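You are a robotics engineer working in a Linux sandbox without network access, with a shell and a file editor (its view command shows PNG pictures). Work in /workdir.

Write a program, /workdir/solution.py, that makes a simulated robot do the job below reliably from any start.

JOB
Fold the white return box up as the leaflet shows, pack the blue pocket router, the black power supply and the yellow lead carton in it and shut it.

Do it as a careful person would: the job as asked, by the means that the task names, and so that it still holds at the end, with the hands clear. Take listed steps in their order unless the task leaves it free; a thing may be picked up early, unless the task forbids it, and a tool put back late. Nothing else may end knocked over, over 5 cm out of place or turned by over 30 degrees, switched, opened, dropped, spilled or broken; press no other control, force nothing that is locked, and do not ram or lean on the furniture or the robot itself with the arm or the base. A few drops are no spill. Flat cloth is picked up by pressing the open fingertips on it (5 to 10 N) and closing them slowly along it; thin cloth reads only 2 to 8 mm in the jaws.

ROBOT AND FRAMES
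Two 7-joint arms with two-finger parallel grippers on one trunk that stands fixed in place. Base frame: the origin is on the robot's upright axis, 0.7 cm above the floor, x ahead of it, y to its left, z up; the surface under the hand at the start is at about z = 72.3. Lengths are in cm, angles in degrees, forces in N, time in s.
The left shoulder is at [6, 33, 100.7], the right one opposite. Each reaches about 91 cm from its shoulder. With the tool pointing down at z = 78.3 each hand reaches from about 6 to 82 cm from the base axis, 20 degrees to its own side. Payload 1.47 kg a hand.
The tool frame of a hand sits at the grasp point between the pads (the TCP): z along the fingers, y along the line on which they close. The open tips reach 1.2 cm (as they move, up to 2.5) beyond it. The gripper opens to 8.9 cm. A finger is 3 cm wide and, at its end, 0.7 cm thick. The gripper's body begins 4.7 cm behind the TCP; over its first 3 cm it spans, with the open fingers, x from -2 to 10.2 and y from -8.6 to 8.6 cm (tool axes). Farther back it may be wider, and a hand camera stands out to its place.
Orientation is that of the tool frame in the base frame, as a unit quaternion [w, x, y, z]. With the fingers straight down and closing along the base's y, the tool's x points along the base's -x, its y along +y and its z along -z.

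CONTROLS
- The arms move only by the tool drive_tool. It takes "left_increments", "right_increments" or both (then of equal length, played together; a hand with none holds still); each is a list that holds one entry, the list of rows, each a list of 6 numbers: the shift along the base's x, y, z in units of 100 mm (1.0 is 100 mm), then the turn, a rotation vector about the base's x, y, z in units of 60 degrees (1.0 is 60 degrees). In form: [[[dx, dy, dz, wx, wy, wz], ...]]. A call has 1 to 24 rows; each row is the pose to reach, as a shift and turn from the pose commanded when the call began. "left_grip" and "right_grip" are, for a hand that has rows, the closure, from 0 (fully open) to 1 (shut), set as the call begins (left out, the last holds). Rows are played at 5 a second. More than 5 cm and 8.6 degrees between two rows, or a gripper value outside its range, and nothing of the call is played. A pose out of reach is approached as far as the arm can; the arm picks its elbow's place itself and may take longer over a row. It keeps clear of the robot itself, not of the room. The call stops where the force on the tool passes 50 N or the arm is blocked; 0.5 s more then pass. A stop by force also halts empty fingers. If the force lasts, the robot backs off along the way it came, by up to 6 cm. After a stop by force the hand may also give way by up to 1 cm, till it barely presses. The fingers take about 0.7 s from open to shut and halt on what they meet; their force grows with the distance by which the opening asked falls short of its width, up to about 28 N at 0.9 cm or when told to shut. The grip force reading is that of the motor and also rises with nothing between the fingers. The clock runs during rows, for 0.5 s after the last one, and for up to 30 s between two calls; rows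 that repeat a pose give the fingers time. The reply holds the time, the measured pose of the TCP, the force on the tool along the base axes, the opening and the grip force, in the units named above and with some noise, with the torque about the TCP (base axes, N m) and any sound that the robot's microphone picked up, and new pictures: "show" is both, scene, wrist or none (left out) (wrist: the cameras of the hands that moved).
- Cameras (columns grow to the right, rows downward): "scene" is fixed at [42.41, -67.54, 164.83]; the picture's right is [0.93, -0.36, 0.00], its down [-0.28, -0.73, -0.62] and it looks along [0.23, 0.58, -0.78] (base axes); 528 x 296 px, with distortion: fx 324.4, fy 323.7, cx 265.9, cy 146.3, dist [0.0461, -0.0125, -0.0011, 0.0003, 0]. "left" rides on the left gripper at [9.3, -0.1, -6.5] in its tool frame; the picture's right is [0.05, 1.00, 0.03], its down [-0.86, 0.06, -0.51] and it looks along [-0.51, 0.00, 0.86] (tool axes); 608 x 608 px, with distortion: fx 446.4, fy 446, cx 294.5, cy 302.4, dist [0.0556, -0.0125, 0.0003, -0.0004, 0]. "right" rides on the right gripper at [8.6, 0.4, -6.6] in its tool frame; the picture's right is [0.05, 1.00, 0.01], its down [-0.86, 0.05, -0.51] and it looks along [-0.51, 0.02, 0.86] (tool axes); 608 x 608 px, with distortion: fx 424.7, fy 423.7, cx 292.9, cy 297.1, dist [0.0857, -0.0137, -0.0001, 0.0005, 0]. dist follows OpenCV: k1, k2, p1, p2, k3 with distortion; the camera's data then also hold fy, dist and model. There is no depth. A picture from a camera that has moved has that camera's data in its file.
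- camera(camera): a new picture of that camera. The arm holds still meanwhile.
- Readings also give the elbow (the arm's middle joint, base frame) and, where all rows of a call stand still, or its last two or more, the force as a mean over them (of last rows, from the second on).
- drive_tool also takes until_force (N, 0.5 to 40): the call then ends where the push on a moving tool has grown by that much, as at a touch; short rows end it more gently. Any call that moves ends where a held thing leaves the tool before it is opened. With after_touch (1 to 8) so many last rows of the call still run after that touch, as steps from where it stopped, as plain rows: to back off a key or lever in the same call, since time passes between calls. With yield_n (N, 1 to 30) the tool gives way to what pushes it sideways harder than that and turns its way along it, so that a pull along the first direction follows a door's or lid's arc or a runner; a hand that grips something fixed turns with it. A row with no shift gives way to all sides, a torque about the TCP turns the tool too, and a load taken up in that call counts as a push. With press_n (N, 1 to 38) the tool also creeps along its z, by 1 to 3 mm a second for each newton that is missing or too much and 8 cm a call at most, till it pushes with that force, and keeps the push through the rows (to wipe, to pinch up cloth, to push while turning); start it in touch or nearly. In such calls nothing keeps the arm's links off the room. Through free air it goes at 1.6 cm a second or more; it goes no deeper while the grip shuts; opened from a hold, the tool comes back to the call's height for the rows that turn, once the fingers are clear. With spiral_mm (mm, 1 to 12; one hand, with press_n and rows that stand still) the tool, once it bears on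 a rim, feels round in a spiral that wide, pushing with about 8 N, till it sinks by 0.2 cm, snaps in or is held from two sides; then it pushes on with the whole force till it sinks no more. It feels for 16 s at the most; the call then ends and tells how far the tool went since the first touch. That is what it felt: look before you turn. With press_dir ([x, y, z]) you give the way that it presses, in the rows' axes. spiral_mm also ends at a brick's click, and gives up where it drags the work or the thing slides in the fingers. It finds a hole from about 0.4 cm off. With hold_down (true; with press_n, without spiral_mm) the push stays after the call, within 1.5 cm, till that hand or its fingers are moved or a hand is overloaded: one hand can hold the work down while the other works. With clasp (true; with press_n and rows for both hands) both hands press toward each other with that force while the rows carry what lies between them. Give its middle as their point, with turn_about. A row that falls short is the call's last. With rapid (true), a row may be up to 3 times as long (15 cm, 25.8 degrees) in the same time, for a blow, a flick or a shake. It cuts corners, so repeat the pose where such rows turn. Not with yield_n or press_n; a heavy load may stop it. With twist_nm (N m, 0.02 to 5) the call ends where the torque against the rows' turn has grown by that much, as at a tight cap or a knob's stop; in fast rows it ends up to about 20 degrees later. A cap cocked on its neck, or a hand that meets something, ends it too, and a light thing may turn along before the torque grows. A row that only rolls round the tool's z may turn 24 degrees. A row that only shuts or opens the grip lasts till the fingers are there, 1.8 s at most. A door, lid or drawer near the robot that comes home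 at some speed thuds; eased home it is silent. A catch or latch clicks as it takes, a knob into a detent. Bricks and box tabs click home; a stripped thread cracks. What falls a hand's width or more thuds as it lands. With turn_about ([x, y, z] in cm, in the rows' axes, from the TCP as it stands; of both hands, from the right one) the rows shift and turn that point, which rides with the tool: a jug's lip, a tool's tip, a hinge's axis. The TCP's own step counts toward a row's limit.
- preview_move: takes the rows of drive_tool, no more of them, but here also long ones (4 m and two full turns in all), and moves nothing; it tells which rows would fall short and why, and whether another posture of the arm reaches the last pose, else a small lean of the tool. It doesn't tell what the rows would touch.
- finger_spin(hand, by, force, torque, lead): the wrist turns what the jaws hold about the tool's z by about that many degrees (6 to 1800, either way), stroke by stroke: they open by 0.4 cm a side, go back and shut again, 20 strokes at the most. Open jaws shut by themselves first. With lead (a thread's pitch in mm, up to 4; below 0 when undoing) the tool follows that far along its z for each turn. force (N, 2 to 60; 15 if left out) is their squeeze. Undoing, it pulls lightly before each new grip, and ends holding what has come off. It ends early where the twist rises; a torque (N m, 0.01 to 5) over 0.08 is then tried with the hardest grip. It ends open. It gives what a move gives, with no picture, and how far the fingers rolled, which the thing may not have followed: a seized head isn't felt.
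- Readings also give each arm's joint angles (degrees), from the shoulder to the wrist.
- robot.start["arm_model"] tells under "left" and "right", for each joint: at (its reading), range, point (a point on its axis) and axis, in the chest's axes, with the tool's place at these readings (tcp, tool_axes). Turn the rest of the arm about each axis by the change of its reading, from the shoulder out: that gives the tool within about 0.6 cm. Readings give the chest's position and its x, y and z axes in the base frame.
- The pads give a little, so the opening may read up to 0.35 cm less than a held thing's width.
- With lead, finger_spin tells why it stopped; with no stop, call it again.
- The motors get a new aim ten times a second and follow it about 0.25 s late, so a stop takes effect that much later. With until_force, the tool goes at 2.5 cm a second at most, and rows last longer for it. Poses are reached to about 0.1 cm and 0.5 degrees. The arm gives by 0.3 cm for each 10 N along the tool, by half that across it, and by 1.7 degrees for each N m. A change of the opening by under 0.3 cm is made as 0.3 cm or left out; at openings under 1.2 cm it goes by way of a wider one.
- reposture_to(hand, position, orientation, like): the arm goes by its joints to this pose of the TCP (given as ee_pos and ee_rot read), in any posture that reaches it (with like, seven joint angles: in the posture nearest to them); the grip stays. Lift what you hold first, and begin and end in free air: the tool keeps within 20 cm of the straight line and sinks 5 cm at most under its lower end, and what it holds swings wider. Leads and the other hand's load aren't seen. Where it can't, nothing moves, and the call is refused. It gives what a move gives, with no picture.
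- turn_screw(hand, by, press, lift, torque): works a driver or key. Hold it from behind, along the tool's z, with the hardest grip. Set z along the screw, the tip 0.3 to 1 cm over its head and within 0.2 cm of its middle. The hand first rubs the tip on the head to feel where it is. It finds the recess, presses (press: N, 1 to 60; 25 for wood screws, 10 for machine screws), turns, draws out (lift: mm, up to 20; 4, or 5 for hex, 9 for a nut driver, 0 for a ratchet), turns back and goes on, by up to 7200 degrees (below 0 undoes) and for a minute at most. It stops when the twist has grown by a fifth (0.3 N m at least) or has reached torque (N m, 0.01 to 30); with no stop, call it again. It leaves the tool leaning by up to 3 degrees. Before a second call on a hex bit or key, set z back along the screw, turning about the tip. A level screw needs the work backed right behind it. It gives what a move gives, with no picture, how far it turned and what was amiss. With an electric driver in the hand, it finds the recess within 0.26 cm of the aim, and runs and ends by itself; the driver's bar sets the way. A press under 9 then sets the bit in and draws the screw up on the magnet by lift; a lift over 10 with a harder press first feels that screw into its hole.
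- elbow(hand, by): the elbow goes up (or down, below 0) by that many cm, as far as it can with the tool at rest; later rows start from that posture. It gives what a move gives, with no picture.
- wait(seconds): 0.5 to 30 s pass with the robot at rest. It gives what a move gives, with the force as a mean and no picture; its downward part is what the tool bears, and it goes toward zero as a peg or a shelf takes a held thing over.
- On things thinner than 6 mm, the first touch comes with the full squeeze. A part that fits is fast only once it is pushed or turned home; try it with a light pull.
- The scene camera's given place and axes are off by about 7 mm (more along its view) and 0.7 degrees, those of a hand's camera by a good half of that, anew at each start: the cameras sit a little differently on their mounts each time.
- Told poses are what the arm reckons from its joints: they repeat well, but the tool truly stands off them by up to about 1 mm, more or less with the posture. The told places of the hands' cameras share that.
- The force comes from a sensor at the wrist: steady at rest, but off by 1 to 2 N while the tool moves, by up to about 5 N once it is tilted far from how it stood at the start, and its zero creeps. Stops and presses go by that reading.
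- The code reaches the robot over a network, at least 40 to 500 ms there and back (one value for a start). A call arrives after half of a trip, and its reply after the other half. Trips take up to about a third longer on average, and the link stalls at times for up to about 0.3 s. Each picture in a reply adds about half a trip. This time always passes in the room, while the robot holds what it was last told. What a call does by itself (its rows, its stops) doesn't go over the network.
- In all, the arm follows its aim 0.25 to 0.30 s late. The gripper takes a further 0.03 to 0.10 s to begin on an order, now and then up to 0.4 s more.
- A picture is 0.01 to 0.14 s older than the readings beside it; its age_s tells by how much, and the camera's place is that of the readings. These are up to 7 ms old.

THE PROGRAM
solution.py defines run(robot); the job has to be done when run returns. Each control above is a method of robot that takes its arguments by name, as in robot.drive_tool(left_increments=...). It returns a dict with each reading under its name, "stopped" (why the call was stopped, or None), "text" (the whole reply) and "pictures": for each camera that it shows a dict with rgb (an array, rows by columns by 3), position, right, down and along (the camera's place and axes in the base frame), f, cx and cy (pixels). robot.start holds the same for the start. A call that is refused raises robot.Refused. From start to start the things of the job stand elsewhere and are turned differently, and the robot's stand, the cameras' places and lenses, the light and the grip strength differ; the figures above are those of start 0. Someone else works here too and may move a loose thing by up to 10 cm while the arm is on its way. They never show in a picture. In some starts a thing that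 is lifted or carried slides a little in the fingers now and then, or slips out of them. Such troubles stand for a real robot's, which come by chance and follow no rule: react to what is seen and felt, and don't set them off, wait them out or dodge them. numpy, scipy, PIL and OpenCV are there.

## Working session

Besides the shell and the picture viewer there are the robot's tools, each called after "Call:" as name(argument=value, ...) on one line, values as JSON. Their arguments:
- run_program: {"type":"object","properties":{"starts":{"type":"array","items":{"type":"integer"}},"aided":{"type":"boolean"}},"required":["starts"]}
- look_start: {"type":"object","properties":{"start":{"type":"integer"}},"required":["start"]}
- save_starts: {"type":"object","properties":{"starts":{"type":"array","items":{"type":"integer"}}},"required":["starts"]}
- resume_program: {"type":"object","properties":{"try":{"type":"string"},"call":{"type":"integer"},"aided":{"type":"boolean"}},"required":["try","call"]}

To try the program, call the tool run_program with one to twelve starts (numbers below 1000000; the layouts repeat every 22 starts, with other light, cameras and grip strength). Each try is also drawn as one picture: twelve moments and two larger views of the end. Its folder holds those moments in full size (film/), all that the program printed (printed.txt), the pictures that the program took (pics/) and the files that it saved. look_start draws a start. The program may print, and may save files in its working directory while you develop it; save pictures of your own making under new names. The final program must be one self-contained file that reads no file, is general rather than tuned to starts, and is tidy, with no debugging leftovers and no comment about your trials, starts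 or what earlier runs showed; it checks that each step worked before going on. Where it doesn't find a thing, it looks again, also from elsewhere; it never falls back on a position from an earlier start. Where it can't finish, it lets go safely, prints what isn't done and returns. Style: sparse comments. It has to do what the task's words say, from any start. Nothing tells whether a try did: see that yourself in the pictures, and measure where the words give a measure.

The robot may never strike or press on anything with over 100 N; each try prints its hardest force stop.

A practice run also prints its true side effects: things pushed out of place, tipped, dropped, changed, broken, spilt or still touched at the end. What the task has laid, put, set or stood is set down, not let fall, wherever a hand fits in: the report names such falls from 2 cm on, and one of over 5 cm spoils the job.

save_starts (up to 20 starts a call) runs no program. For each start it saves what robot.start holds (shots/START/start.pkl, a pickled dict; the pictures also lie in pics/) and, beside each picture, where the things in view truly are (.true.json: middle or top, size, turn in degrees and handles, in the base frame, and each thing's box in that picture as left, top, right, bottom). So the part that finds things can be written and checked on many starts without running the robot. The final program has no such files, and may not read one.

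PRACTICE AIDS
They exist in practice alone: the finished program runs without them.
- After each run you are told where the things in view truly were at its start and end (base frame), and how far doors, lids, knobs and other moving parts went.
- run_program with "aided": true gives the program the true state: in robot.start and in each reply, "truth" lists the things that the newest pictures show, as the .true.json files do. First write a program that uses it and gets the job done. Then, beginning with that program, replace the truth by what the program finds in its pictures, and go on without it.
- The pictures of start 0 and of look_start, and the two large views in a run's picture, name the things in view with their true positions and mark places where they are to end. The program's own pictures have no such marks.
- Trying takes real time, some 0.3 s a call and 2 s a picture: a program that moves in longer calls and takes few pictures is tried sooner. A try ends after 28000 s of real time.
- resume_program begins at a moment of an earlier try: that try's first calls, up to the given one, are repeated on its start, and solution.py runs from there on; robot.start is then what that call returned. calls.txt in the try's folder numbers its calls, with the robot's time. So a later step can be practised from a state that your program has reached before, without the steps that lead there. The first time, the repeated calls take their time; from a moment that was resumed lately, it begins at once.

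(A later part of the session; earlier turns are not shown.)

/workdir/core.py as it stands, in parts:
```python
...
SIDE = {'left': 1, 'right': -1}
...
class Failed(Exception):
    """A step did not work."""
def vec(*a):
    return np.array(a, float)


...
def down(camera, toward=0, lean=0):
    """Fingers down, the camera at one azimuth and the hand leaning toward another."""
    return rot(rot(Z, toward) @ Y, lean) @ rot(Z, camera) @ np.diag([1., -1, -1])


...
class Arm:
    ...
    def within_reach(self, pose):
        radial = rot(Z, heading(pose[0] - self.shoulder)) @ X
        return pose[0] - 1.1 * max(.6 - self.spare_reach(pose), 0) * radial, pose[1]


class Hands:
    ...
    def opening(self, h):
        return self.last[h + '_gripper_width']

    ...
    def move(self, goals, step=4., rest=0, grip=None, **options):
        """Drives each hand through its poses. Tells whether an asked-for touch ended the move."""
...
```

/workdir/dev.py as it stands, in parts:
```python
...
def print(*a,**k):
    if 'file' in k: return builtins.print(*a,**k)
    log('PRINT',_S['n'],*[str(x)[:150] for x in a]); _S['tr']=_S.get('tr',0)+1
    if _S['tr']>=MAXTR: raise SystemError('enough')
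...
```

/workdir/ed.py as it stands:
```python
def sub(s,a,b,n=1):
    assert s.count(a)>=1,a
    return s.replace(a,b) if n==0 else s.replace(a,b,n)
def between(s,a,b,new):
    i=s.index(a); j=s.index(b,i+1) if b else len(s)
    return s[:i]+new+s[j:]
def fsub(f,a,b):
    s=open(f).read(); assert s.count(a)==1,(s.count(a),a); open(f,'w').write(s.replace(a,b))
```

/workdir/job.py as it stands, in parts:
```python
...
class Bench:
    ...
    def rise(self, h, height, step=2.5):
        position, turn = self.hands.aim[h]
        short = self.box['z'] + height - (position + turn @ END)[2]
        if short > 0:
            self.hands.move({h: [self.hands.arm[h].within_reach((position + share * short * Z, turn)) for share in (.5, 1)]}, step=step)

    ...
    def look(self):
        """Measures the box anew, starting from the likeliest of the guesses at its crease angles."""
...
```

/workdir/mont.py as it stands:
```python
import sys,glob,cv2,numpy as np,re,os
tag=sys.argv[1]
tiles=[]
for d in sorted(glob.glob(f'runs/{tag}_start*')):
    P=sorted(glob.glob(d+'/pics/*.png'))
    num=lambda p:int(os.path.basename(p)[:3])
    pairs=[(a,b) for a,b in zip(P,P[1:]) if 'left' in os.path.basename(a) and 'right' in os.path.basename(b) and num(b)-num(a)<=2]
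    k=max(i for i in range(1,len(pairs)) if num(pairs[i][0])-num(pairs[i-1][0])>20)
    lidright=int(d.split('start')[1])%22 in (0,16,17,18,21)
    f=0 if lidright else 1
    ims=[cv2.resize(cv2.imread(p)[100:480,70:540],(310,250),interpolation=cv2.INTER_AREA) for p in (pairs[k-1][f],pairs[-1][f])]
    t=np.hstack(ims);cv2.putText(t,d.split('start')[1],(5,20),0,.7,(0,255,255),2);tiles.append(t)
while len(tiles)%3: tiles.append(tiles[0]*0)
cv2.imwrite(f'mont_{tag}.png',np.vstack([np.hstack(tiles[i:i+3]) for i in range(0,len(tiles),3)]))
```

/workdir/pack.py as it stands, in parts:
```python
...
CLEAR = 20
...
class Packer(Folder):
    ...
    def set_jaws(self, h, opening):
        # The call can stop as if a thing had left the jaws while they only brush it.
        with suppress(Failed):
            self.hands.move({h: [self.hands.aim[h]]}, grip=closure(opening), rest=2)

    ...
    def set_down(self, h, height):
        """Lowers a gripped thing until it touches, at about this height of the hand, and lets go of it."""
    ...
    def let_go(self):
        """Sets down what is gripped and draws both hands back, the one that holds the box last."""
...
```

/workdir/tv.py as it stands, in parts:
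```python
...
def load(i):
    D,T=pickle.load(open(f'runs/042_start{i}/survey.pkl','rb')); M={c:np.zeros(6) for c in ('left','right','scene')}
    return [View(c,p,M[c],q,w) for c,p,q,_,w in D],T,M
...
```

```bash
cd /workdir && grep -E "PRINT|ABORT" runs/084_start1023/log.txt | cut -c1-130; grep -E "^  !" runs/084_start1023/log.txt | cut -c1-150; python3 - <<'EOF'
from ed import fsub
fsub('core.py','''    """A step did not work."""

''','''    """A step did not work."""


class OutOfReach(Failed):
    pass

''')
fsub('core.py','''            if halted:
                raise Failed(stopped or 'a pose was out of reach')
''','''            if halted:
                raise Failed(stopped) if stopped else OutOfReach('a pose was out of reach')
''')
fsub('core.py','''    def elbow_up(self, h, pose):
        """Goes to a pose in free air in the plain posture with the elbow up."""
        bearing''','''    def lookout(self, h):
        return vec(55, 38 * SIDE[h], 113), down(90 * SIDE[h], -90 * SIDE[h], 12)

    def elbow_up(self, h):
        """Goes high over the table in the plain posture with the elbow up."""
        pose = self.lookout(h)
        bearing''')
fsub('core.py','''    def picture(self, camera):''','''    def unwind(self, h):
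        """An arm winds its shoulder and wrist round as it works, and would in time meet a joint's end."""
        if max(map(abs, self.last[h + '_joint angles'][:5:2])) > 50:
            with suppress(OutOfReach):
                self.move({h: [self.lookout(h)]})
            self.elbow_up(h)

    def picture(self, camera):''')
fsub('job.py','''        for h, s in SIDE.items():
            hands.elbow_up(h, (vec(55, 38 * s, 113), down(90 * s, -90 * s, 12)))
''','''        for h in SIDE:
            hands.elbow_up(h)
''')
fsub('pack.py','''            self.hands.move({other: [aside]})
''','''            self.hands.move({other: [aside]})
        self.hands.unwind(h)
''')
fsub('pack.py','''            if position[2] < self.box['z'] + 26:
                self.hands.move({h: [self.hands.arm[h].within_reach((position - 7 * turn[:, 2], turn))]}, step=1.5)
            self.rise(h, CLEAR)
''','''            try:
                if position[2] < self.box['z'] + 26:
                    self.hands.move({h: [self.hands.arm[h].within_reach((position - 7 * turn[:, 2], turn))]}, step=1.5)
                self.rise(h, CLEAR)
            except OutOfReach:
                self.hands.unwind(h)
''')
fsub('pack.py','''        for attempt in range(5):
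            try:
                if attempt:
                    self.let_go()
                    if attempt == 4:
                        break
                    if self.room is not None:
                        self.look()
                step()
                return True
            except (Failed, self.hands.robot.Refused) as trouble:
                print('Trouble:', trouble)
        return False
''','''        mishap = None
        for attempt in range(MOST_ATTEMPTS + 1):
            try:
                if mishap:
                    self.let_go()
                    if attempt == MOST_ATTEMPTS:
                        break
                    if isinstance(mishap, OutOfReach):
                        for h in SIDE:
                            self.hands.unwind(h)
                    if self.room is not None:
                        self.look()
                step()
                return True
            except (Failed, self.hands.robot.Refused) as trouble:
                print('Trouble:', trouble)
                mishap = trouble
        return False
''')
fsub('pack.py','''OPEN = 8.9
''','''OPEN = 8.9
MOST_ATTEMPTS = 7
''')
fsub('dev.py','MAXTR=3','MAXTR=6')
EOF
grep -E "pack|rock_forward" runs/084_start1030/log.txt; python3 -c "
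import pickle;print([l['n'] for l in pickle.load(open('runs/084_start1030/looks.pkl','rb'))][-4:])"; grep -B7 -E "passed its limit" runs/071_start325/calls.log runs/071_start327/calls.log runs/084_start1023/calls.log -h | cut -c1-125
```

```text
PRINT 56 Trouble: stopped in row 6 (right hand): the held thing left the tool; the commanded pose is now the measured one
PRINT 439 Trouble: stopped in row 9 (right hand): the held thing left the tool; the commanded pose is now the measured one
PRINT 507 Trouble: stopped in row 18 (right hand): the held thing left the tool; the commanded pose is now the measured one
ABORT
  ! 56 carry:1419 F[ 13.34 -36.4    3.61][ 0.  -0.2 -0.2] g-1.00 w5.28 0.0 {'stopped': 'stopped in row 6 (right hand): the held thing left the tool; t
  ! 271 press_wall:1055 F[-0.24 -7.66  4.94][-2.8 -4.4 26.4] B[0.04 5.26 0.89][ 0.5  3.3 30. ] {'heard': 'click, click'}
  ! 439 carry:1419 F[ -2.43 -14.34   7.03][ 0.  -0.1 -0.4] g-1.00 w5.28 0.0 {'stopped': 'stopped in row 9 (right hand): the held thing left the tool; 
  ! 507 carry:1419 F[3.54 3.12 7.42][-0.   0.2 -0.3] g-1.00 w3.64 0.1 {'stopped': 'stopped in row 18 (right hand): the held thing left the tool; the c
386 rock_forward t764 q0.59 (52.1,9.2,-92.4) base 0 back 34
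393 rock_forward t778 q0.63 (52.2,9.2,-92.4) top 90/90 inner 90/89
417 pack t822 q0.63 (52.2,9.2,-92.4)
[380, 386, 393, 417]
239 tuck_inner_wall:1031 F[-0.05 -3.84  0.42][0.1 2.8 2.2] B[0.01 5.23 0.77][ 0.1 -2.5 28.5] 
240 tuck_inner_wall:1035 F[-0.05 -4.16  0.4 ][-0.4 13.1 -3.5] B[0.01 5.22 0.77][ 0.7 -8.6 28. ] 
241 tuck_inner_wall:1035 F[-0.04 -4.23  0.49][ 0.3 16.8 -4.2] B[0.01 5.2  0.78][ 0.6 -8.8 28.3] 
242 tuck_inner_wall:1035 F[-0.03 -4.55  0.48][-0.1 15.  -3.9] B[-0.    5.17  0.77][ 0.8 -9.3 27.9] 
243 tuck_inner_wall:1035 F[-0.05 -4.77  0.6 ][-0.5 14.4 -3.7] B[-0.02  5.17  0.78][ 0.8 -9.8 27.7] 
244 tuck_inner_wall:1035 F[-0.04 -5.03  0.69][-0.5 14.3 -3.8] B[-0.02  5.16  0.79][  0.8 -10.   27.9] 
245 tuck_inner_wall:1035 F[-0.03 -5.29  0.78][-0.6 14.2 -4. ] B[-0.02  5.15  0.8 ][  0.8 -10.   27.9] 
246 tuck_inner_wall:1035 F[-0.08 -5.47  0.87][-2.1 17.5  3.2] B[0.06 5.25 0.84][-6.8 -1.4 54.5] {'stopped': 'stopped in row 4
--
221 tuck_inner_wall:1031 F[ 0.07 -3.91  0.46][0.3 2.9 2.2] B[-0.01  5.14  0.96][-0.1 -3.  30.6] 
222 tuck_inner_wall:1035 F[ 0.05 -4.32  0.42][-0.9 14.1 -4. ] B[-0.    5.13  0.97][-0.2 -8.5 30.6] 
223 tuck_inner_wall:1035 F[ 0.04 -4.4   0.52][-0.6 16.9 -4.2] B[-0.    5.11  0.98][-0.1 -8.6 30.6] 
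224 tuck_inner_wall:1035 F[ 0.04 -4.74  0.59][-0.6 14.7 -3.9] B[-0.01  5.09  0.98][ 0.  -8.9 30.4] 
225 tuck_inner_wall:1035 F[ 0.04 -5.    0.66][-0.6 14.4 -3.9] B[-0.01  5.08  0.98][ 0.  -9.  30.5] 
226 tuck_inner_wall:1035 F[ 0.05 -5.26  0.74][-0.7 14.7 -3.9] B[-0.01  5.07  0.99][ 0.  -9.1 30.5] 
227 tuck_inner_wall:1035 F[ 0.06 -5.78  0.85][-1.  13.5 -2.4] B[-0.01  5.07  0.98][ 0.2 -9.2 30.4] 
228 tuck_inner_wall:1035 F[ 0.   -6.04  0.68][-0.3 -0.3  0.1] B[0.03 5.04 1.02][-0.4  0.9  1.8] {'stopped': 'stopped in row 4
```

```bash
cd /workdir && ./B 084_start1030:393 'for st in (job.pack,job.shut_lid,job.slide_onto_table,job.let_go): log("STEP",st.__name__,job.carry_out(st))'
```

```text
(no output)
```

Call:
resume_program(try="084_start1030", call=393, aided=true)

```text
start 1030: the program ran to its end; ended at 998 s after 106 calls; force stops 0; side effects: none; picture: runs/085_start1030/film.png
truly, at the start (base frame, cm): white return box middle [59.4, 4.7, 73.3], turned -179.0 degrees; blue pocket router middle [53.5, -33.3, 74.2], turned -115.0 degrees; white return box inside top [59.4, 4.5, 73.4], turned -179.0 degrees; black power supply middle [54.0, -50.9, 74.2], turned -174.0 degrees; yellow lead carton middle [52.7, 35.4, 74.3], turned -82.0 degrees; white return box right front ear middle [46.7, 15.3, 73.3], turned to -0.0 degrees (shut 90.0, open 0.0); white return box right side middle [46.9, 4.5, 73.3], turned to 0.0 degrees (shut 90.0, open 0.0); white return box front wall middle [59.3, 15.2, 73.3], turned to -0.0 degrees (shut 90.0, open 0.0); white return box wall top middle [59.2, 17.9, 73.3], turned to -0.0 degrees (shut 90.0, open 0.0); white return box inner wall middle [59.2, 20.5, 73.3], turned to 0.0 degrees (shut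 90.0, open 0.0); white return box right back ear middle [47.0, -5.9, 73.3], turned to 0.0 degrees (shut 90.0, open 0.0); white return box right lid wing middle [48.1, -16.3, 73.3], turned to 0.0 degrees (shut 90.0, open 0.0); white return box back wall middle [59.5, -5.9, 73.3], turned to -0.0 degrees (shut 90.0, open 0.0); white return box lid flap middle [59.7, -25.4, 73.3], turned to 0.0 degrees (shut 90.0, open 0.0); white return box left front ear middle [71.8, 15.6, 73.3], turned to -0.0 degrees (shut 90.0, open 0.0); white return box lid middle [59.6, -15.9, 73.3], turned to 0.0 degrees (shut 90.0, open 0.0)
truly, at the end (base frame, cm): white return box wall top middle [52.4, 17.1, 78.0], turned to 90.0 degrees (shut 90.0, open 0.0); white return box front wall middle [52.4, 17.5, 75.7], turned to 89.4 degrees (shut 90.0, open 0.0); white return box inner wall middle [52.4, 16.8, 75.7], turned to 89.1 degrees (shut 90.0, open 0.0); white return box lid middle [52.1, 8.7, 77.7], turned to 93.5 degrees (shut 90.0, open 0.0); white return box left lid wing middle [61.7, 8.6, 75.9], turned to 93.4 degrees (shut 90.0, open 0.0); white return box right lid wing middle [42.5, 9.3, 75.9], turned to 92.8 degrees (shut 90.0, open 0.0); white return box left side middle [62.3, 8.9, 75.7], turned to 89.5 degrees (shut 90.0, open 0.0); white return box right side middle [42.0, 9.7, 75.7], turned to 89.5 degrees (shut 90.0, open 0.0); white return box back wall middle [51.8, 1.1, 75.7], turned to 89.0 degrees (shut 90.0, open 0.0)
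truly, parts that move: white return box right front ear turns from 90 (shut) to 0 (open) degrees: -0 at the start, -37.8 to 158.6 on the way, 89.6 at the end; white return box right side turns from 90 (shut) to 0 (open) degrees: 0 at the start, 0 to 148.8 on the way, 89.5 at the end; white return box front wall turns from 90 (shut) to 0 (open) degrees: -0 at the start, -0 to 90.6 on the way, 89.4 at the end; white return box wall top turns from 90 (shut) to 0 (open) degrees: -0 at the start, -0.1 to 98 on the way, 90 at the end; white return box inner wall turns from 90 (shut) to 0 (open) degrees: 0 at the start, 0 to 108.3 on the way, 89.1 at the end; white return box right back ear turns from 90 (shut) to 0 (open) degrees: 0 at the start, -37.7 to 157.1 on the way, 89.5 at the end; white return box right lid wing turns from 90 (shut) to 0 (open) degrees: 0 at the start, 0 to 169.4 on the way, 92.8 at the end; white return box back wall turns from 90 (shut) to 0 (open) degrees: -0 at the start, -0 to 90.5 on the way, 89 at the end
```

```bash
cd /workdir && cut -c1-150 runs/085_start1030/log.txt; ./J 085_start1030 r 20; ./J 085_start1030 l 20; ./B 084_start1030:417 'job.packed=[job.things[0].name]
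U=Hands.unwind
def u(self,h):
    if traceback.extract_stack()[-2].name!="travel": U(self,h)
Hands.unwind=u
for st in (job.pack,job.shut_lid,job.slide_onto_table,job.let_go): log("STEP",st.__name__,job.carry_out(st))'
```

```text
  400 blue  True [ 53.51 -37.05] 155 [7.65 5.68] err[-0.19  0.05] 0
  415 blue  True [47.59  8.83] 88 [7.47 5.61] err[-0.01 -0.47] -0
420 pack t827 q0.62 (52.2,9.2,-92.4) front 90/89 top 90/90 inner 90/89 back 34 flap 64/64 side+ 90/89 fear+ 90/90 bear+ 88 wing+ 94/94 side- 90/89 fea
  424 black True [ 53.77 -49.84] 96 [4.79 4.22] err[-0.23  1.06] 0
  439 black True [56.41 11.44] 175 [6.15 4.17] err[-0.59 -0.06] -2
443 pack t870 q0.62 (52.2,9.2,-92.5)
  449 yello True [53.6 40. ] 8 [9.97 5.31] err[-0.5 -0.1] 0
  465 yello True [55.37  5.9 ] 178 [9.8  5.27] err[-0.73 -0.  ] 1
469 pack t915 q0.63 (52.2,9.2,-92.4)
STEP pack True
497 shut_lid t986 q0.66 (52.1,9.2,-92.4) back 89 lid 93/94 flap 66/86
STEP shut_lid True
STEP slide_onto_table True
STEP let_go True
395 rise:749 [51, -18, 98] [101, 26, -93, 113, 27, 70, 91] [9, -20, 127]
397 unwind:206 [55, -38, 113] [72, 21, -89, 87, 10, 89, 74] [14, -25, 128]
398 elbow_up:197 [55, -38, 113] [5, 3, -5, 87, -12, 89, 90] [13, -33, 130]
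408 carry:1436 [48, 9, 83] [28, 34, 21, 96, -15, 53, -33] [23, -22, 122]
418 look:790 [51, -18, 98] [19, 1, 0, 114, 0, 65, 111] [11, -31, 130]
423 travel:1350 [54, -50, 86] [-4, 16, -17, 116, 6, 49, 60] [19, -35, 127]
432 carry:1436 [56, 12, 83] [35, 48, 10, 70, -9, 63, 49] [26, -18, 116]
445 travel:1347 [46, -34, 101] [18, -15, -17, 125, -4, 70, 52] [4, -35, 130]
490 shut_lid:1245 [52, 10, 81] [36, 33, 4, 106, 53, 29, 86] [23, -21, 122]
395 rise:749 [53, 21, 95] [-102, -8, 114, 116, 8, 61, 95] [12, 28, 129]
447 elbow_up:197 [55, 38, 113] [1, 4, -1, 86, -12, 90, 90] [13, 33, 130]
458 carry:1436 [56, 6, 83] [22, 28, 8, 104, -4, 49, 29] [23, 26, 124]
487 lead_flap_in:1233 [53, 27, 86] [22, 10, -17, 126, 12, 46, 85] [16, 31, 129]
```

Call:
resume_program(try="084_start1030", call=417, aided=true)

```text
start 1030: the program ran to its end; ended at 1037 s after 106 calls; force stops 0; side effects: none; picture: runs/086_start1030/film.png
truly, at the start (base frame, cm): white return box middle [59.4, 4.7, 73.3], turned -179.0 degrees; blue pocket router middle [53.5, -33.3, 74.2], turned -115.0 degrees; white return box inside top [59.4, 4.5, 73.4], turned -179.0 degrees; black power supply middle [54.0, -50.9, 74.2], turned -174.0 degrees; yellow lead carton middle [52.7, 35.4, 74.3], turned -82.0 degrees; white return box right front ear middle [46.7, 15.3, 73.3], turned to -0.0 degrees (shut 90.0, open 0.0); white return box right side middle [46.9, 4.5, 73.3], turned to 0.0 degrees (shut 90.0, open 0.0); white return box front wall middle [59.3, 15.2, 73.3], turned to -0.0 degrees (shut 90.0, open 0.0); white return box wall top middle [59.2, 17.9, 73.3], turned to -0.0 degrees (shut 90.0, open 0.0); white return box inner wall middle [59.2, 20.5, 73.3],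 turned to 0.0 degrees (shut 90.0, open 0.0); white return box right back ear middle [47.0, -5.9, 73.3], turned to 0.0 degrees (shut 90.0, open 0.0); white return box right lid wing middle [48.1, -16.3, 73.3], turned to 0.0 degrees (shut 90.0, open 0.0); white return box back wall middle [59.5, -5.9, 73.3], turned to -0.0 degrees (shut 90.0, open 0.0); white return box lid flap middle [59.7, -25.4, 73.3], turned to 0.0 degrees (shut 90.0, open 0.0); white return box left front ear middle [71.8, 15.6, 73.3], turned to -0.0 degrees (shut 90.0, open 0.0); white return box lid middle [59.6, -15.9, 73.3], turned to 0.0 degrees (shut 90.0, open 0.0)
truly, at the end (base frame, cm): white return box middle [52.1, 9.3, 73.3], turned 178.0 degrees; white return box wall top middle [52.4, 17.2, 78.0], turned to 89.9 degrees (shut 90.0, open 0.0); white return box front wall middle [52.5, 17.5, 75.7], turned to 89.4 degrees (shut 90.0, open 0.0); white return box inner wall middle [52.4, 16.8, 75.7], turned to 89.2 degrees (shut 90.0, open 0.0); white return box lid flap middle [52.4, 16.3, 75.4], turned to 84.7 degrees (shut 90.0, open 0.0); white return box lid middle [52.1, 8.6, 77.7], turned to 95.0 degrees (shut 90.0, open 0.0); white return box left lid wing middle [61.7, 8.4, 75.8], turned to 93.0 degrees (shut 90.0, open 0.0); white return box right lid wing middle [42.5, 9.2, 75.9], turned to 92.4 degrees (shut 90.0, open 0.0); white return box left side middle [62.3, 8.9, 75.7], turned to 89.7 degrees (shut 90.0, open 0.0); white return box right side middle [42.0, 9.7, 75.7], turned to 89.7 degrees (shut 90.0, open 0.0); white return box back wall middle [51.8, 1.0, 75.7], turned to 87.5 degrees (shut 90.0, open 0.0)
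truly, parts that move: white return box right front ear turns from 90 (shut) to 0 (open) degrees: -0 at the start, -0 to 90.8 on the way, 89.6 at the end; white return box right side turns from 90 (shut) to 0 (open) degrees: 0 at the start, 0 to 89.7 on the way, 89.7 at the end; white return box front wall turns from 90 (shut) to 0 (open) degrees: -0 at the start, -0 to 90.5 on the way, 89.4 at the end; white return box wall top turns from 90 (shut) to 0 (open) degrees: -0 at the start, -0 to 90 on the way, 89.9 at the end; white return box inner wall turns from 90 (shut) to 0 (open) degrees: 0 at the start, 0 to 89.2 on the way, 89.2 at the end; white return box right back ear turns from 90 (shut) to 0 (open) degrees: 0 at the start, 0 to 89.4 on the way, 89.4 at the end; white return box right lid wing turns from 90 (shut) to 0 (open) degrees: 0 at the start, 0 to 92.8 on the way, 92.4 at the end; white return box back wall turns from 90 (shut) to 0 (open) degrees: -0 at the start, -0 to 90.5 on the way, 87.5 at the end
```

```bash
cd /workdir && cut -c1-150 runs/086_start1030/log.txt; ./J 086_start1030 r 20; ./J 086_start1030 l 20
```

```text
  422 black True [ 53.77 -49.82] 96 [4.8  4.18] err[-0.23  1.08] 0
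  ! 430 carry:1436 B[3.64 1.92 7.46][-0.7  0.2  0. ] g-1.00 w3.87 18.1 {'right hand out of reach, approached as far as the arm can': 'row 18 (row 18: 
PRINT 430 Trouble: a pose was out of reach
  ! 434 rise:749 B[3.79 2.15 9.1 ][-0.2  0.1  0.7] g-1.00 w4.89 0.1 {'right hand out of reach, approached as far as the arm can': 'row 7 (row 7: joint
PRINT 434 Trouble: a pose was out of reach
  ! 437 rise:749 B[ 3.87  2.19 10.33][-0.3  0.1  0.5] g-1.00 w5.49 0.1 {'right hand out of reach, approached as far as the arm can': 'row 2 (row 2: jo
PRINT 437 Trouble: a pose was out of reach
  ! 441 let_go:1539 B[ 3.89  2.32 11.39][-0.4  0.1  0.5] g-1.00 w6.09 0.1 {'right hand out of reach, approached as far as the arm can': 'row 1 (row 1:
448 carry_out t879 q0.62 (52.2,9.2,-92.4) err[0.04 0.11 0.01]0.02 front 90/89 top 90/90 inner 90/89 back 33/33 flap 64/64 side+ 90/89 fear+ 90/90 bear
  452 black True [56.3   6.96] 171 [6.05 3.87] err[-0.6  -0.04] -1
  465 black True [55.76 11.58] 180 [5.8  4.09] err[-0.74  0.08] 3
469 pack t914 q0.62 (52.2,9.2,-92.4)
  473 yello True [53.47 39.91] 7 [10.25  5.31] err[-0.63 -0.19] -1
  489 yello True [55.48  5.95] 177 [9.84 5.27] err[-0.82 -0.05] -0
493 pack t954 q0.62 (52.2,9.2,-92.4)
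STEP pack True
521 shut_lid t1024 q0.63 (52.1,9.2,-92.4) err[-0.01  0.04  0.01]-0.01 back 90/88 lid 91/95 flap 66/85 bear+ 90 bear- 90
STEP shut_lid True
STEP slide_onto_table True
STEP let_go True
419 rise:749 [51, -18, 98] [92, 2, -74, 114, 2, 66, 109] [11, -30, 130]
421 travel:1350 [54, -50, 86] [103, -31, -116, 114, -34, 56, 88] [14, -48, 125]
429 carry:1436 [55, -20, 94] [125, -30, -99, 110, -33, 68, 83] [19, -43, 126]
430 carry:1436 [56, 7, 83] [175, -80, -91, 76, -80, 92, 80] [35, -30, 106]
442 unwind:206 [55, -38, 113] [120, -52, -67, 82, -64, 120, 122] [21, -50, 120]
443 elbow_up:197 [55, -38, 113] [16, 4, -16, 87, -11, 89, 89] [13, -33, 130]
510 lead_flap_in:1229 [52, 10, 82] [34, 31, 5, 107, 50, 29, 89] [22, -22, 123]
419 rise:749 [53, 21, 95] [-98, -10, 109, 116, 11, 61, 94] [12, 27, 129]
445 elbow_up:197 [55, 38, 113] [-1, 4, 1, 86, -12, 90, 90] [13, 33, 130]
482 carry:1436 [56, 6, 83] [23, 27, 7, 104, -4, 49, 28] [22, 26, 124]
511 lead_flap_in:1233 [53, 26, 86] [23, 10, -18, 125, 12, 46, 84] [16, 31, 129]
```

```bash
cd /workdir && python3 - <<'EOF'
from ed import fsub
fsub('pack.py','''        self.set_jaws(h, self.hands.opening(h) + 1)
        self.rise(h, 11, 1.5)
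''','''        self.set_jaws(h, self.hands.opening(h) + 1)
''')
fsub('pack.py','''        self.set_down(h, end[0][2])
''','''        self.set_down(h, end[0][2])
        self.rise(h, 11, 1.5)
''')
fsub('core.py','''class OutOfReach(Failed):
    pass
''','''class OutOfReach(Failed):
    """An arm fell short of a pose."""
''')
EOF
grep -n "set_down" pack.py; ./B && cp solution.py solution_087.py; python3 mont.py 082; python3 - <<'EOF'
import cv2
a=cv2.imread('/workdir/mont_082.png');cv2.imwrite('/workdir/mont_082s.png',cv2.resize(a,None,fx=.7,fy=.7,interpolation=cv2.INTER_AREA))
EOF
```

```text
158:    def set_down(self, h, height):
186:        self.set_down(h, end[0][2])
271:                self.set_down(h, self.box['z'] + 2.8)
```

View /workdir/mont_082s.png

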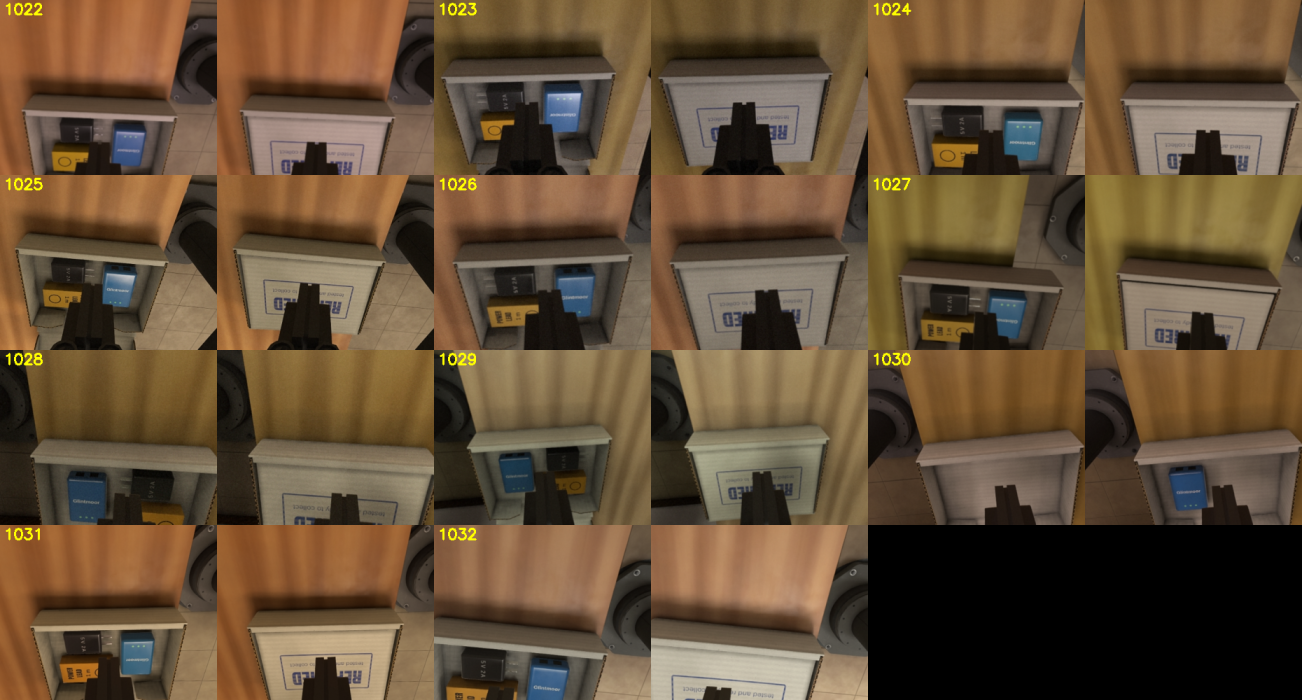

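Call:
run_program(starts=[1044,1045,1046,1047,1048,1049,1050,1051,1052,1053,1054])

```text
start 1044: the program ran to its end; ended at 827 s after 428 calls; force stops 0; side effects: none; picture: runs/087_start1044/film.png
truly, at the start (base frame, cm): white return box middle [57.0, 3.6, 73.5], turned -38.0 degrees; blue pocket router middle [55.5, -31.1, 74.4], turned 172.0 degrees; white return box inside top [57.1, 3.8, 73.7], turned -38.0 degrees; black power supply middle [52.5, 43.5, 74.5], turned 79.0 degrees; yellow lead carton middle [47.3, -25.7, 74.5], turned 14.0 degrees; white return box left lid wing middle [60.9, 27.1, 73.5], turned to 0.0 degrees (shut 90.0, open 0.0); white return box left back ear middle [53.7, 19.6, 73.5], turned to 0.0 degrees (shut 90.0, open 0.0); white return box lid middle [69.7, 19.7, 73.5], turned to 0.0 degrees (shut 90.0, open 0.0); white return box back wall middle [63.5, 11.9, 73.5], turned to -0.0 degrees (shut 90.0, open 0.0); white return box lid flap middle [75.6, 27.2, 73.5], turned to 0.0 degrees (shut 90.0, open 0.0); white return box left side middle [47.2, 11.4, 73.5], turned to 0.0 degrees (shut 90.0, open 0.0); white return box right lid wing middle [78.9, 12.8, 73.5], turned to 0.0 degrees (shut 90.0, open 0.0); white return box inner wall middle [47.1, -8.8, 73.5], turned to 0.0 degrees (shut 90.0, open 0.0); white return box wall top middle [48.8, -6.7, 73.5], turned to -0.0 degrees (shut 90.0, open 0.0); white return box right back ear middle [73.3, 4.1, 73.5], turned to 0.0 degrees (shut 90.0, open 0.0); white return box front wall middle [50.4, -4.6, 73.5], turned to -0.0 degrees (shut 90.0, open 0.0)
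truly, at the end (base frame, cm): white return box middle [51.5, -9.3, 73.5], turned -5.0 degrees; blue pocket router middle [62.5, -36.9, 74.4], turned 173.0 degrees; white return box inside top [51.5, -9.2, 73.7], turned -5.0 degrees; black power supply middle [52.5, 43.5, 74.5], turned 79.0 degrees; yellow lead carton middle [47.5, -41.9, 74.5], turned 14.0 degrees; white return box inner wall middle [50.7, -18.0, 78.5], turned to 61.1 degrees (shut 90.0, open 0.0); white return box wall top middle [50.5, -20.3, 77.6], turned to 52.2 degrees (shut 90.0, open 0.0); white return box lid flap middle [53.9, 18.5, 80.4], turned to 65.1 degrees (shut 90.0, open 0.0); white return box front wall middle [50.6, -18.9, 75.4], turned to 51.9 degrees (shut 90.0, open 0.0); white return box left front ear middle [43.5, -16.7, 76.0], turned to 86.0 degrees (shut 90.0, open 0.0); white return box right front ear middle [58.1, -18.0, 76.0], turned to 85.8 degrees (shut 90.0, open 0.0); white return box left lid wing middle [43.6, 11.4, 78.5], turned to 91.3 degrees (shut 90.0, open 0.0); white return box lid middle [53.2, 10.7, 76.6], turned to -1.4 degrees (shut 90.0, open 0.0); white return box right lid wing middle [62.8, 9.7, 78.4], turned to 91.6 degrees (shut 90.0, open 0.0); white return box left side middle [41.3, -8.4, 75.9], turned to 88.2 degrees (shut 90.0, open 0.0); white return box right side middle [61.7, -10.2, 75.9], turned to 88.0 degrees (shut 90.0, open 0.0)
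truly, parts that move: white return box left lid wing turns from 90 (shut) to 0 (open) degrees: 0 at the start, 0 to 167.1 on the way, 91.3 at the end; white return box left back ear turns from 90 (shut) to 0 (open) degrees: 0 at the start, -29.7 to 159.1 on the way, 82.3 at the end; white return box lid turns from 90 (shut) to 0 (open) degrees: 0 at the start, -1.4 to 9.7 on the way, -1.4 at the end; white return box back wall turns from 90 (shut) to 0 (open) degrees: -0 at the start, -0 to 86.9 on the way, 15.4 at the end; white return box lid flap turns from 90 (shut) to 0 (open) degrees: 0 at the start, 0 to 122.5 on the way, 65.1 at the end; white return box left side turns from 90 (shut) to 0 (open) degrees: 0 at the start, 0 to 147 on the way, 88.2 at the end; white return box right lid wing turns from 90 (shut) to 0 (open) degrees: 0 at the start, 0 to 167.9 on the way, 91.6 at the end; white return box inner wall turns from 90 (shut) to 0 (open) degrees: 0 at the start, 0 to 107.1 on the way, 61.1 at the end
Trouble: the box does not look as it should
Trouble: the box does not look as it should
Trouble: the box does not look as it should
Trouble: the box does not look as it should
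Trouble: the box does not look as it should
Trouble: the box does not look as it should
Trouble: the box does not look as it should
Not done: stand the box on its bottom, pack the things, shut the lid, leave the box wholly on the table, draw the hands back

start 1045: the program ran to its end; ended at 1164 s after 540 calls; force stops 0; side effects: none; picture: runs/087_start1045/film.png
truly, at the start (base frame, cm): white return box middle [40.8, -0.9, 74.0], turned -23.0 degrees; blue pocket router middle [39.0, -32.4, 75.0], turned 88.0 degrees; white return box inside top [40.8, -0.7, 74.2], turned -23.0 degrees; black power supply middle [32.6, 32.7, 75.1], turned -109.0 degrees; yellow lead carton middle [57.3, -25.2, 74.9], turned 116.0 degrees; white return box right front ear middle [48.0, -15.7, 74.0], turned to -0.0 degrees (shut 90.0, open 0.0); white return box inner wall middle [34.5, -15.4, 74.0], turned to 0.0 degrees (shut 90.0, open 0.0); white return box wall top middle [35.5, -13.0, 74.0], turned to -0.0 degrees (shut 90.0, open 0.0); white return box lid middle [48.9, 18.0, 74.0], turned to 0.0 degrees (shut 90.0, open 0.0); white return box front wall middle [36.6, -10.5, 74.0], turned to -0.0 degrees (shut 90.0, open 0.0); white return box back wall middle [44.9, 8.8, 74.0], turned to -0.0 degrees (shut 90.0, open 0.0); white return box left lid wing middle [38.4, 22.8, 74.0], turned to 0.0 degrees (shut 90.0, open 0.0); white return box left back ear middle [33.4, 13.7, 74.0], turned to 0.0 degrees (shut 90.0, open 0.0); white return box lid flap middle [52.7, 26.8, 74.0], turned to 0.0 degrees (shut 90.0, open 0.0); white return box right lid wing middle [59.6, 13.7, 74.0], turned to 0.0 degrees (shut 90.0, open 0.0); white return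 box right side middle [52.2, -5.8, 74.0], turned to 0.0 degrees (shut 90.0, open 0.0)
truly, at the end (base frame, cm): white return box wall top middle [40.4, -16.8, 78.7], turned to 89.2 degrees (shut 90.0, open 0.0); white return box front wall middle [40.3, -17.1, 76.4], turned to 89.4 degrees (shut 90.0, open 0.0); white return box inner wall middle [40.4, -16.4, 76.4], turned to 90.0 degrees (shut 90.0, open 0.0); white return box lid flap middle [40.4, -16.0, 76.1], turned to 86.2 degrees (shut 90.0, open 0.0); white return box lid middle [41.0, -8.4, 78.4], turned to 93.7 degrees (shut 90.0, open 0.0); white return box right lid wing middle [50.6, -9.4, 76.6], turned to 93.6 degrees (shut 90.0, open 0.0); white return box left lid wing middle [31.5, -7.8, 76.6], turned to 93.8 degrees (shut 90.0, open 0.0); white return box right side middle [51.1, -9.8, 76.4], turned to 89.5 degrees (shut 90.0, open 0.0); white return box left side middle [30.9, -8.1, 76.4], turned to 89.5 degrees (shut 90.0, open 0.0); white return box back wall middle [41.7, -0.8, 76.4], turned to 88.7 degrees (shut 90.0, open 0.0)
truly, parts that move: white return box right front ear turns from 90 (shut) to 0 (open) degrees: -0 at the start, -35.5 to 157.4 on the way, 89.6 at the end; white return box inner wall turns from 90 (shut) to 0 (open) degrees: 0 at the start, 0 to 108.5 on the way, 90 at the end; white return box wall top turns from 90 (shut) to 0 (open) degrees: -0 at the start, -0.1 to 98 on the way, 89.2 at the end; white return box lid turns from 90 (shut) to 0 (open) degrees: 0 at the start, -0.8 to 93.7 on the way, 93.7 at the end; white return box front wall turns from 90 (shut) to 0 (open) degrees: -0 at the start, -0 to 90.6 on the way, 89.4 at the end; white return box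 back wall turns from 90 (shut) to 0 (open) degrees: -0 at the start, -0 to 90.5 on the way, 88.7 at the end; white return box left lid wing turns from 90 (shut) to 0 (open) degrees: 0 at the start, 0 to 169.8 on the way, 93.8 at the end; white return box left back ear turns from 90 (shut) to 0 (open) degrees: 0 at the start, -33.2 to 156.1 on the way, 89.5 at the end

start 1046: the program ran to its end; ended at 1107 s after 502 calls; force stops 1, the hardest at 50 N; side effects: none; picture: runs/087_start1046/film.png
truly, at the start (base frame, cm): white return box middle [60.4, -5.1, 73.9], turned -8.0 degrees; blue pocket router middle [51.3, -39.8, 74.8], turned 160.0 degrees; white return box inside top [60.4, -4.9, 74.0], turned -8.0 degrees; black power supply middle [70.8, -46.0, 74.9], turned 177.0 degrees; yellow lead carton middle [81.6, 25.4, 74.9], turned 20.0 degrees; white return box left back ear middle [49.5, 7.0, 73.9], turned to 0.0 degrees (shut 90.0, open 0.0); white return box left lid wing middle [51.9, 17.2, 73.9], turned to 0.0 degrees (shut 90.0, open 0.0); white return box left side middle [48.0, -3.3, 73.9], turned to 0.0 degrees (shut 90.0, open 0.0); white return box back wall middle [61.8, 5.4, 73.9], turned to -0.0 degrees (shut 90.0, open 0.0); white return box lid middle [63.2, 15.3, 73.9], turned to 0.0 degrees (shut 90.0, open 0.0); white return box left front ear middle [46.5, -14.0, 73.9], turned to -0.0 degrees (shut 90.0, open 0.0); white return box inner wall middle [58.2, -20.8, 73.9], turned to 0.0 degrees (shut 90.0, open 0.0); white return box wall top middle [58.6, -18.2, 73.9], turned to -0.0 degrees (shut 90.0, open 0.0); white return box lid flap middle [64.5, 24.7, 73.9], turned to 0.0 degrees (shut 90.0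, open 0.0); white return box front wall middle [59.0, -15.5, 73.9], turned to -0.0 degrees (shut 90.0, open 0.0); white return box right back ear middle [74.2, 3.6, 73.9], turned to 0.0 degrees (shut 90.0, open 0.0)
truly, at the end (base frame, cm): white return box middle [56.5, -6.5, 73.9], turned -3.0 degrees; white return box wall top middle [56.1, -14.3, 78.6], turned to 88.4 degrees (shut 90.0, open 0.0); white return box front wall middle [56.1, -14.6, 76.3], turned to 89.4 degrees (shut 90.0, open 0.0); white return box inner wall middle [56.1, -13.9, 76.3], turned to 90.7 degrees (shut 90.0, open 0.0); white return box lid flap middle [56.1, -13.5, 76.0], turned to 85.9 degrees (shut 90.0, open 0.0); white return box lid middle [56.5, -5.8, 78.3], turned to 94.0 degrees (shut 90.0, open 0.0); white return box left lid wing middle [47.0, -5.6, 76.5], turned to 94.8 degrees (shut 90.0, open 0.0); white return box right lid wing middle [66.0, -6.6, 76.5], turned to 95.1 degrees (shut 90.0, open 0.0); white return box left side middle [46.3, -5.9, 76.3], turned to 89.6 degrees (shut 90.0, open 0.0); white return box right side middle [66.6, -7.0, 76.3], turned to 89.6 degrees (shut 90.0, open 0.0); white return box back wall middle [56.9, 1.8, 76.3], turned to 88.5 degrees (shut 90.0, open 0.0)
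truly, parts that move: white return box left back ear turns from 90 (shut) to 0 (open) degrees: 0 at the start, -38.4 to 155.8 on the way, 89.5 at the end; white return box left lid wing turns from 90 (shut) to 0 (open) degrees: 0 at the start, 0 to 171.7 on the way, 94.8 at the end; white return box left side turns from 90 (shut) to 0 (open) degrees: 0 at the start, 0 to 149 on the way, 89.6 at the end; white return box back wall turns from 90 (shut) to 0 (open) degrees: -0 at the start, -0 to 90.5 on the way, 88.5 at the end; white return box lid turns from 90 (shut) to 0 (open) degrees: 0 at the start, -0.8 to 94 on the way, 94 at the end; white return box left front ear turns from 90 (shut) to 0 (open) degrees: -0 at the start, -38.4 to 159.6 on the way, 89.6 at the end; white return box inner wall turns from 90 (shut) to 0 (open) degrees: 0 at the start, 0 to 108.2 on the way, 90.7 at the end; white return box wall top turns from 90 (shut) to 0 (open) degrees: -0 at the start, -0 to 98.1 on the way, 88.4 at the end
Trouble: stopped in row 3 (left hand): the force on the tool passed its limit at 50 N (the readings are from after the stop); the commanded pose is now the measured one

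start 1047: the program ran to its end; ended at 1074 s after 498 calls; force stops 0; side effects: none; picture: runs/087_start1047/film.png
truly, at the start (base frame, cm): white return box middle [57.1, 6.0, 73.5], turned 38.0 degrees; blue pocket router middle [58.5, 51.3, 74.5], turned -66.0 degrees; white return box inside top [57.0, 6.2, 73.7], turned 38.0 degrees; black power supply middle [57.1, -19.2, 74.6], turned 50.0 degrees; yellow lead carton middle [65.3, -28.3, 74.5], turned 58.0 degrees; white return box left front ear middle [53.8, -10.1, 73.5], turned to -0.0 degrees (shut 90.0, open 0.0); white return box left side middle [47.2, -1.6, 73.5], turned to 0.0 degrees (shut 90.0, open 0.0); white return box lid middle [44.5, 22.3, 73.5], turned to -0.0 degrees (shut 90.0, open 0.0); white return box lid flap middle [38.6, 29.8, 73.5], turned to 0.0 degrees (shut 90.0, open 0.0); white return box left lid wing middle [35.2, 15.4, 73.5], turned to 0.0 degrees (shut 90.0, open 0.0); white return box back wall middle [50.6, 14.4, 73.5], turned to -0.0 degrees (shut 90.0, open 0.0); white return box right lid wing middle [53.4, 29.6, 73.5], turned to 0.0 degrees (shut 90.0, open 0.0); white return box left back ear middle [40.8, 6.6, 73.5], turned to 0.0 degrees (shut 90.0, open 0.0); white return box front wall middle [63.5, -2.3, 73.5], turned to -0.0 degrees (shut 90.0, open 0.0); white return box wall top middle [65.2, -4.4, 73.5], turned to -0.0 degrees (shut 90.0, open 0.0); white return box right back ear middle [60.5, 22.0, 73.5], turned to 0.0 degrees (shut 90.0, open 0.0)
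truly, at the end (base frame, cm): white return box wall top middle [52.8, -16.7, 78.2], turned to 89.4 degrees (shut 90.0, open 0.0); white return box front wall middle [52.8, -17.0, 75.9], turned to 89.4 degrees (shut 90.0, open 0.0); white return box inner wall middle [52.7, -16.3, 75.9], turned to 89.7 degrees (shut 90.0, open 0.0); white return box lid middle [51.9, -8.4, 77.9], turned to 92.8 degrees (shut 90.0, open 0.0); white return box left lid wing middle [42.4, -9.6, 76.1], turned to 92.9 degrees (shut 90.0, open 0.0); white return box right lid wing middle [61.5, -7.6, 76.1], turned to 93.9 degrees (shut 90.0, open 0.0); white return box left side middle [41.9, -9.9, 75.9], turned to 89.5 degrees (shut 90.0, open 0.0); white return box right side middle [62.1, -7.9, 75.9], turned to 89.5 degrees (shut 90.0, open 0.0); white return box back wall middle [51.1, -0.8, 75.9], turned to 89.6 degrees (shut 90.0, open 0.0)
truly, parts that move: white return box left front ear turns from 90 (shut) to 0 (open) degrees: -0 at the start, -36 to 159.6 on the way, 89.6 at the end; white return box left side turns from 90 (shut) to 0 (open) degrees: 0 at the start, 0 to 148.4 on the way, 89.5 at the end; white return box lid turns from 90 (shut) to 0 (open) degrees: -0 at the start, -0.7 to 92.8 on the way, 92.8 at the end; white return box lid flap turns from 90 (shut) to 0 (open) degrees: 0 at the start, 0 to 124 on the way, 87.3 at the end; white return box left lid wing turns from 90 (shut) to 0 (open) degrees: 0 at the start, 0 to 168.3 on the way, 92.9 at the end; white return box back wall turns from 90 (shut) to 0 (open) degrees: -0 at the start, -0 to 90.5 on the way, 89.6 at the end; white return box right lid wing turns from 90 (shut) to 0 (open) degrees: 0 at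 the start, 0 to 170.7 on the way, 93.9 at the end; white return box left back ear turns from 90 (shut) to 0 (open) degrees: 0 at the start, -36 to 158.9 on the way, 89.5 at the end

start 1048: the program ran to its end; ended at 1067 s after 461 calls; force stops 0; side effects: none; picture: runs/087_start1048/film.png
truly, at the start (base frame, cm): white return box middle [56.1, -15.3, 73.7], turned 1.0 degrees; blue pocket router middle [57.5, -40.9, 74.7], turned -146.0 degrees; white return box inside top [56.1, -15.1, 73.8], turned 1.0 degrees; black power supply middle [66.4, 29.4, 74.7], turned -154.0 degrees; yellow lead carton middle [46.5, -48.5, 74.7], turned -57.0 degrees; white return box left front ear middle [43.8, -26.2, 73.7], turned to -0.0 degrees (shut 90.0, open 0.0); white return box inner wall middle [56.4, -31.1, 73.7], turned to 0.0 degrees (shut 90.0, open 0.0); white return box wall top middle [56.3, -28.5, 73.7], turned to -0.0 degrees (shut 90.0, open 0.0); white return box front wall middle [56.3, -25.8, 73.7], turned to -0.0 degrees (shut 90.0, open 0.0); white return box lid middle [55.7, 5.3, 73.7], turned to 0.0 degrees (shut 90.0, open 0.0); white return box back wall middle [55.9, -4.7, 73.7], turned to -0.0 degrees (shut 90.0, open 0.0); white return box left lid wing middle [44.2, 5.4, 73.7], turned to 0.0 degrees (shut 90.0, open 0.0); white return box left side middle [43.6, -15.5, 73.7], turned to 0.0 degrees (shut 90.0, open 0.0); white return box left back ear middle [43.4, -5.0, 73.7], turned to 0.0 degrees (shut 90.0, open 0.0); white return box lid flap middle [55.5, 14.8, 73.7], turned to 0.0 degrees (shut 90.0, open 0.0); white return box right lid wing middle [67.2, 5.8, 73.7], turned to 0.0 degrees (shut 90.0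, open 0.0)
truly, at the end (base frame, cm): white return box inside top [52.4, -8.9, 73.8], turned -5.0 degrees; white return box wall top middle [51.7, -16.9, 78.4], turned to 89.6 degrees (shut 90.0, open 0.0); white return box front wall middle [51.7, -17.2, 76.0], turned to 89.4 degrees (shut 90.0, open 0.0); white return box inner wall middle [51.8, -16.5, 76.1], turned to 89.6 degrees (shut 90.0, open 0.0); white return box lid flap middle [51.8, -16.1, 75.8], turned to 86.1 degrees (shut 90.0, open 0.0); white return box lid middle [52.4, -8.4, 78.0], turned to 93.8 degrees (shut 90.0, open 0.0); white return box left lid wing middle [42.8, -7.9, 76.2], turned to 93.7 degrees (shut 90.0, open 0.0); white return box right lid wing middle [62.0, -9.5, 76.2], turned to 93.6 degrees (shut 90.0, open 0.0); white return box left side middle [42.2, -8.2, 76.0], turned to 89.5 degrees (shut 90.0, open 0.0); white return box right side middle [62.5, -9.9, 76.0], turned to 89.5 degrees (shut 90.0, open 0.0); white return box back wall middle [53.0, -0.9, 76.0], turned to 88.6 degrees (shut 90.0, open 0.0)
truly, parts that move: white return box left front ear turns from 90 (shut) to 0 (open) degrees: -0 at the start, -36.9 to 159.2 on the way, 89.6 at the end; white return box inner wall turns from 90 (shut) to 0 (open) degrees: 0 at the start, 0 to 108.3 on the way, 89.6 at the end; white return box wall top turns from 90 (shut) to 0 (open) degrees: -0 at the start, -0.1 to 98.1 on the way, 89.6 at the end; white return box front wall turns from 90 (shut) to 0 (open) degrees: -0 at the start, -0 to 90.6 on the way, 89.4 at the end; white return box lid turns from 90 (shut) to 0 (open) degrees: 0 at the start, -0.7 to 93.8 on the way, 93.8 at the end; white return box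 back wall turns from 90 (shut) to 0 (open) degrees: -0 at the start, -0 to 90.5 on the way, 88.6 at the end; white return box left lid wing turns from 90 (shut) to 0 (open) degrees: 0 at the start, 0 to 168.7 on the way, 93.7 at the end; white return box left side turns from 90 (shut) to 0 (open) degrees: 0 at the start, 0 to 148.6 on the way, 89.5 at the end

start 1049: the program ran to its end; ended at 998 s after 482 calls; force stops 0; side effects: none; picture: runs/087_start1049/film.png
truly, at the start (base frame, cm): white return box middle [63.3, -22.5, 73.5], turned -15.0 degrees; blue pocket router middle [65.3, 33.9, 74.4], turned 131.0 degrees; white return box inside top [63.3, -22.3, 73.6], turned -15.0 degrees; black power supply middle [50.6, -45.4, 74.5], turned 107.0 degrees; yellow lead carton middle [65.2, -47.7, 74.5], turned -151.0 degrees; white return box left lid wing middle [57.4, 0.6, 73.5], turned to 0.0 degrees (shut 90.0, open 0.0); white return box left back ear middle [53.8, -9.2, 73.5], turned to 0.0 degrees (shut 90.0, open 0.0); white return box lid middle [68.4, -2.6, 73.5], turned to 0.0 degrees (shut 90.0, open 0.0); white return box left side middle [51.2, -19.3, 73.5], turned to 0.0 degrees (shut 90.0, open 0.0); white return box lid flap middle [70.9, 6.7, 73.5], turned to 0.0 degrees (shut 90.0, open 0.0); white return box back wall middle [65.9, -12.3, 73.5], turned to -0.0 degrees (shut 90.0, open 0.0); white return box inner wall middle [59.3, -37.8, 73.5], turned to 0.0 degrees (shut 90.0, open 0.0); white return box left front ear middle [48.5, -29.7, 73.5], turned to -0.0 degrees (shut 90.0, open 0.0); white return box wall top middle [59.9, -35.2, 73.5], turned to -0.0 degrees (shut 90.0, open 0.0); white return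 box front wall middle [60.6, -32.6, 73.5], turned to -0.0 degrees (shut 90.0, open 0.0); white return box right lid wing middle [79.7, -5.2, 73.5], turned to 0.0 degrees (shut 90.0, open 0.0)
truly, at the end (base frame, cm): white return box middle [62.4, -6.1, 73.5], turned -8.0 degrees; white return box wall top middle [61.2, -13.9, 78.2], turned to 88.6 degrees (shut 90.0, open 0.0); white return box front wall middle [61.2, -14.2, 75.9], turned to 89.4 degrees (shut 90.0, open 0.0); white return box inner wall middle [61.3, -13.5, 75.9], turned to 90.5 degrees (shut 90.0, open 0.0); white return box lid flap middle [61.4, -13.1, 75.7], turned to 86.6 degrees (shut 90.0, open 0.0); white return box lid middle [62.5, -5.5, 77.9], turned to 93.4 degrees (shut 90.0, open 0.0); white return box right lid wing middle [72.0, -7.2, 76.1], turned to 92.6 degrees (shut 90.0, open 0.0); white return box right side middle [72.5, -7.6, 75.9], turned to 89.5 degrees (shut 90.0, open 0.0); white return box left lid wing middle [52.9, -4.4, 76.1], turned to 91.7 degrees (shut 90.0, open 0.0); white return box left side middle [52.3, -4.6, 75.9], turned to 89.6 degrees (shut 90.0, open 0.0); white return box back wall middle [63.6, 2.0, 75.9], turned to 88.9 degrees (shut 90.0, open 0.0)
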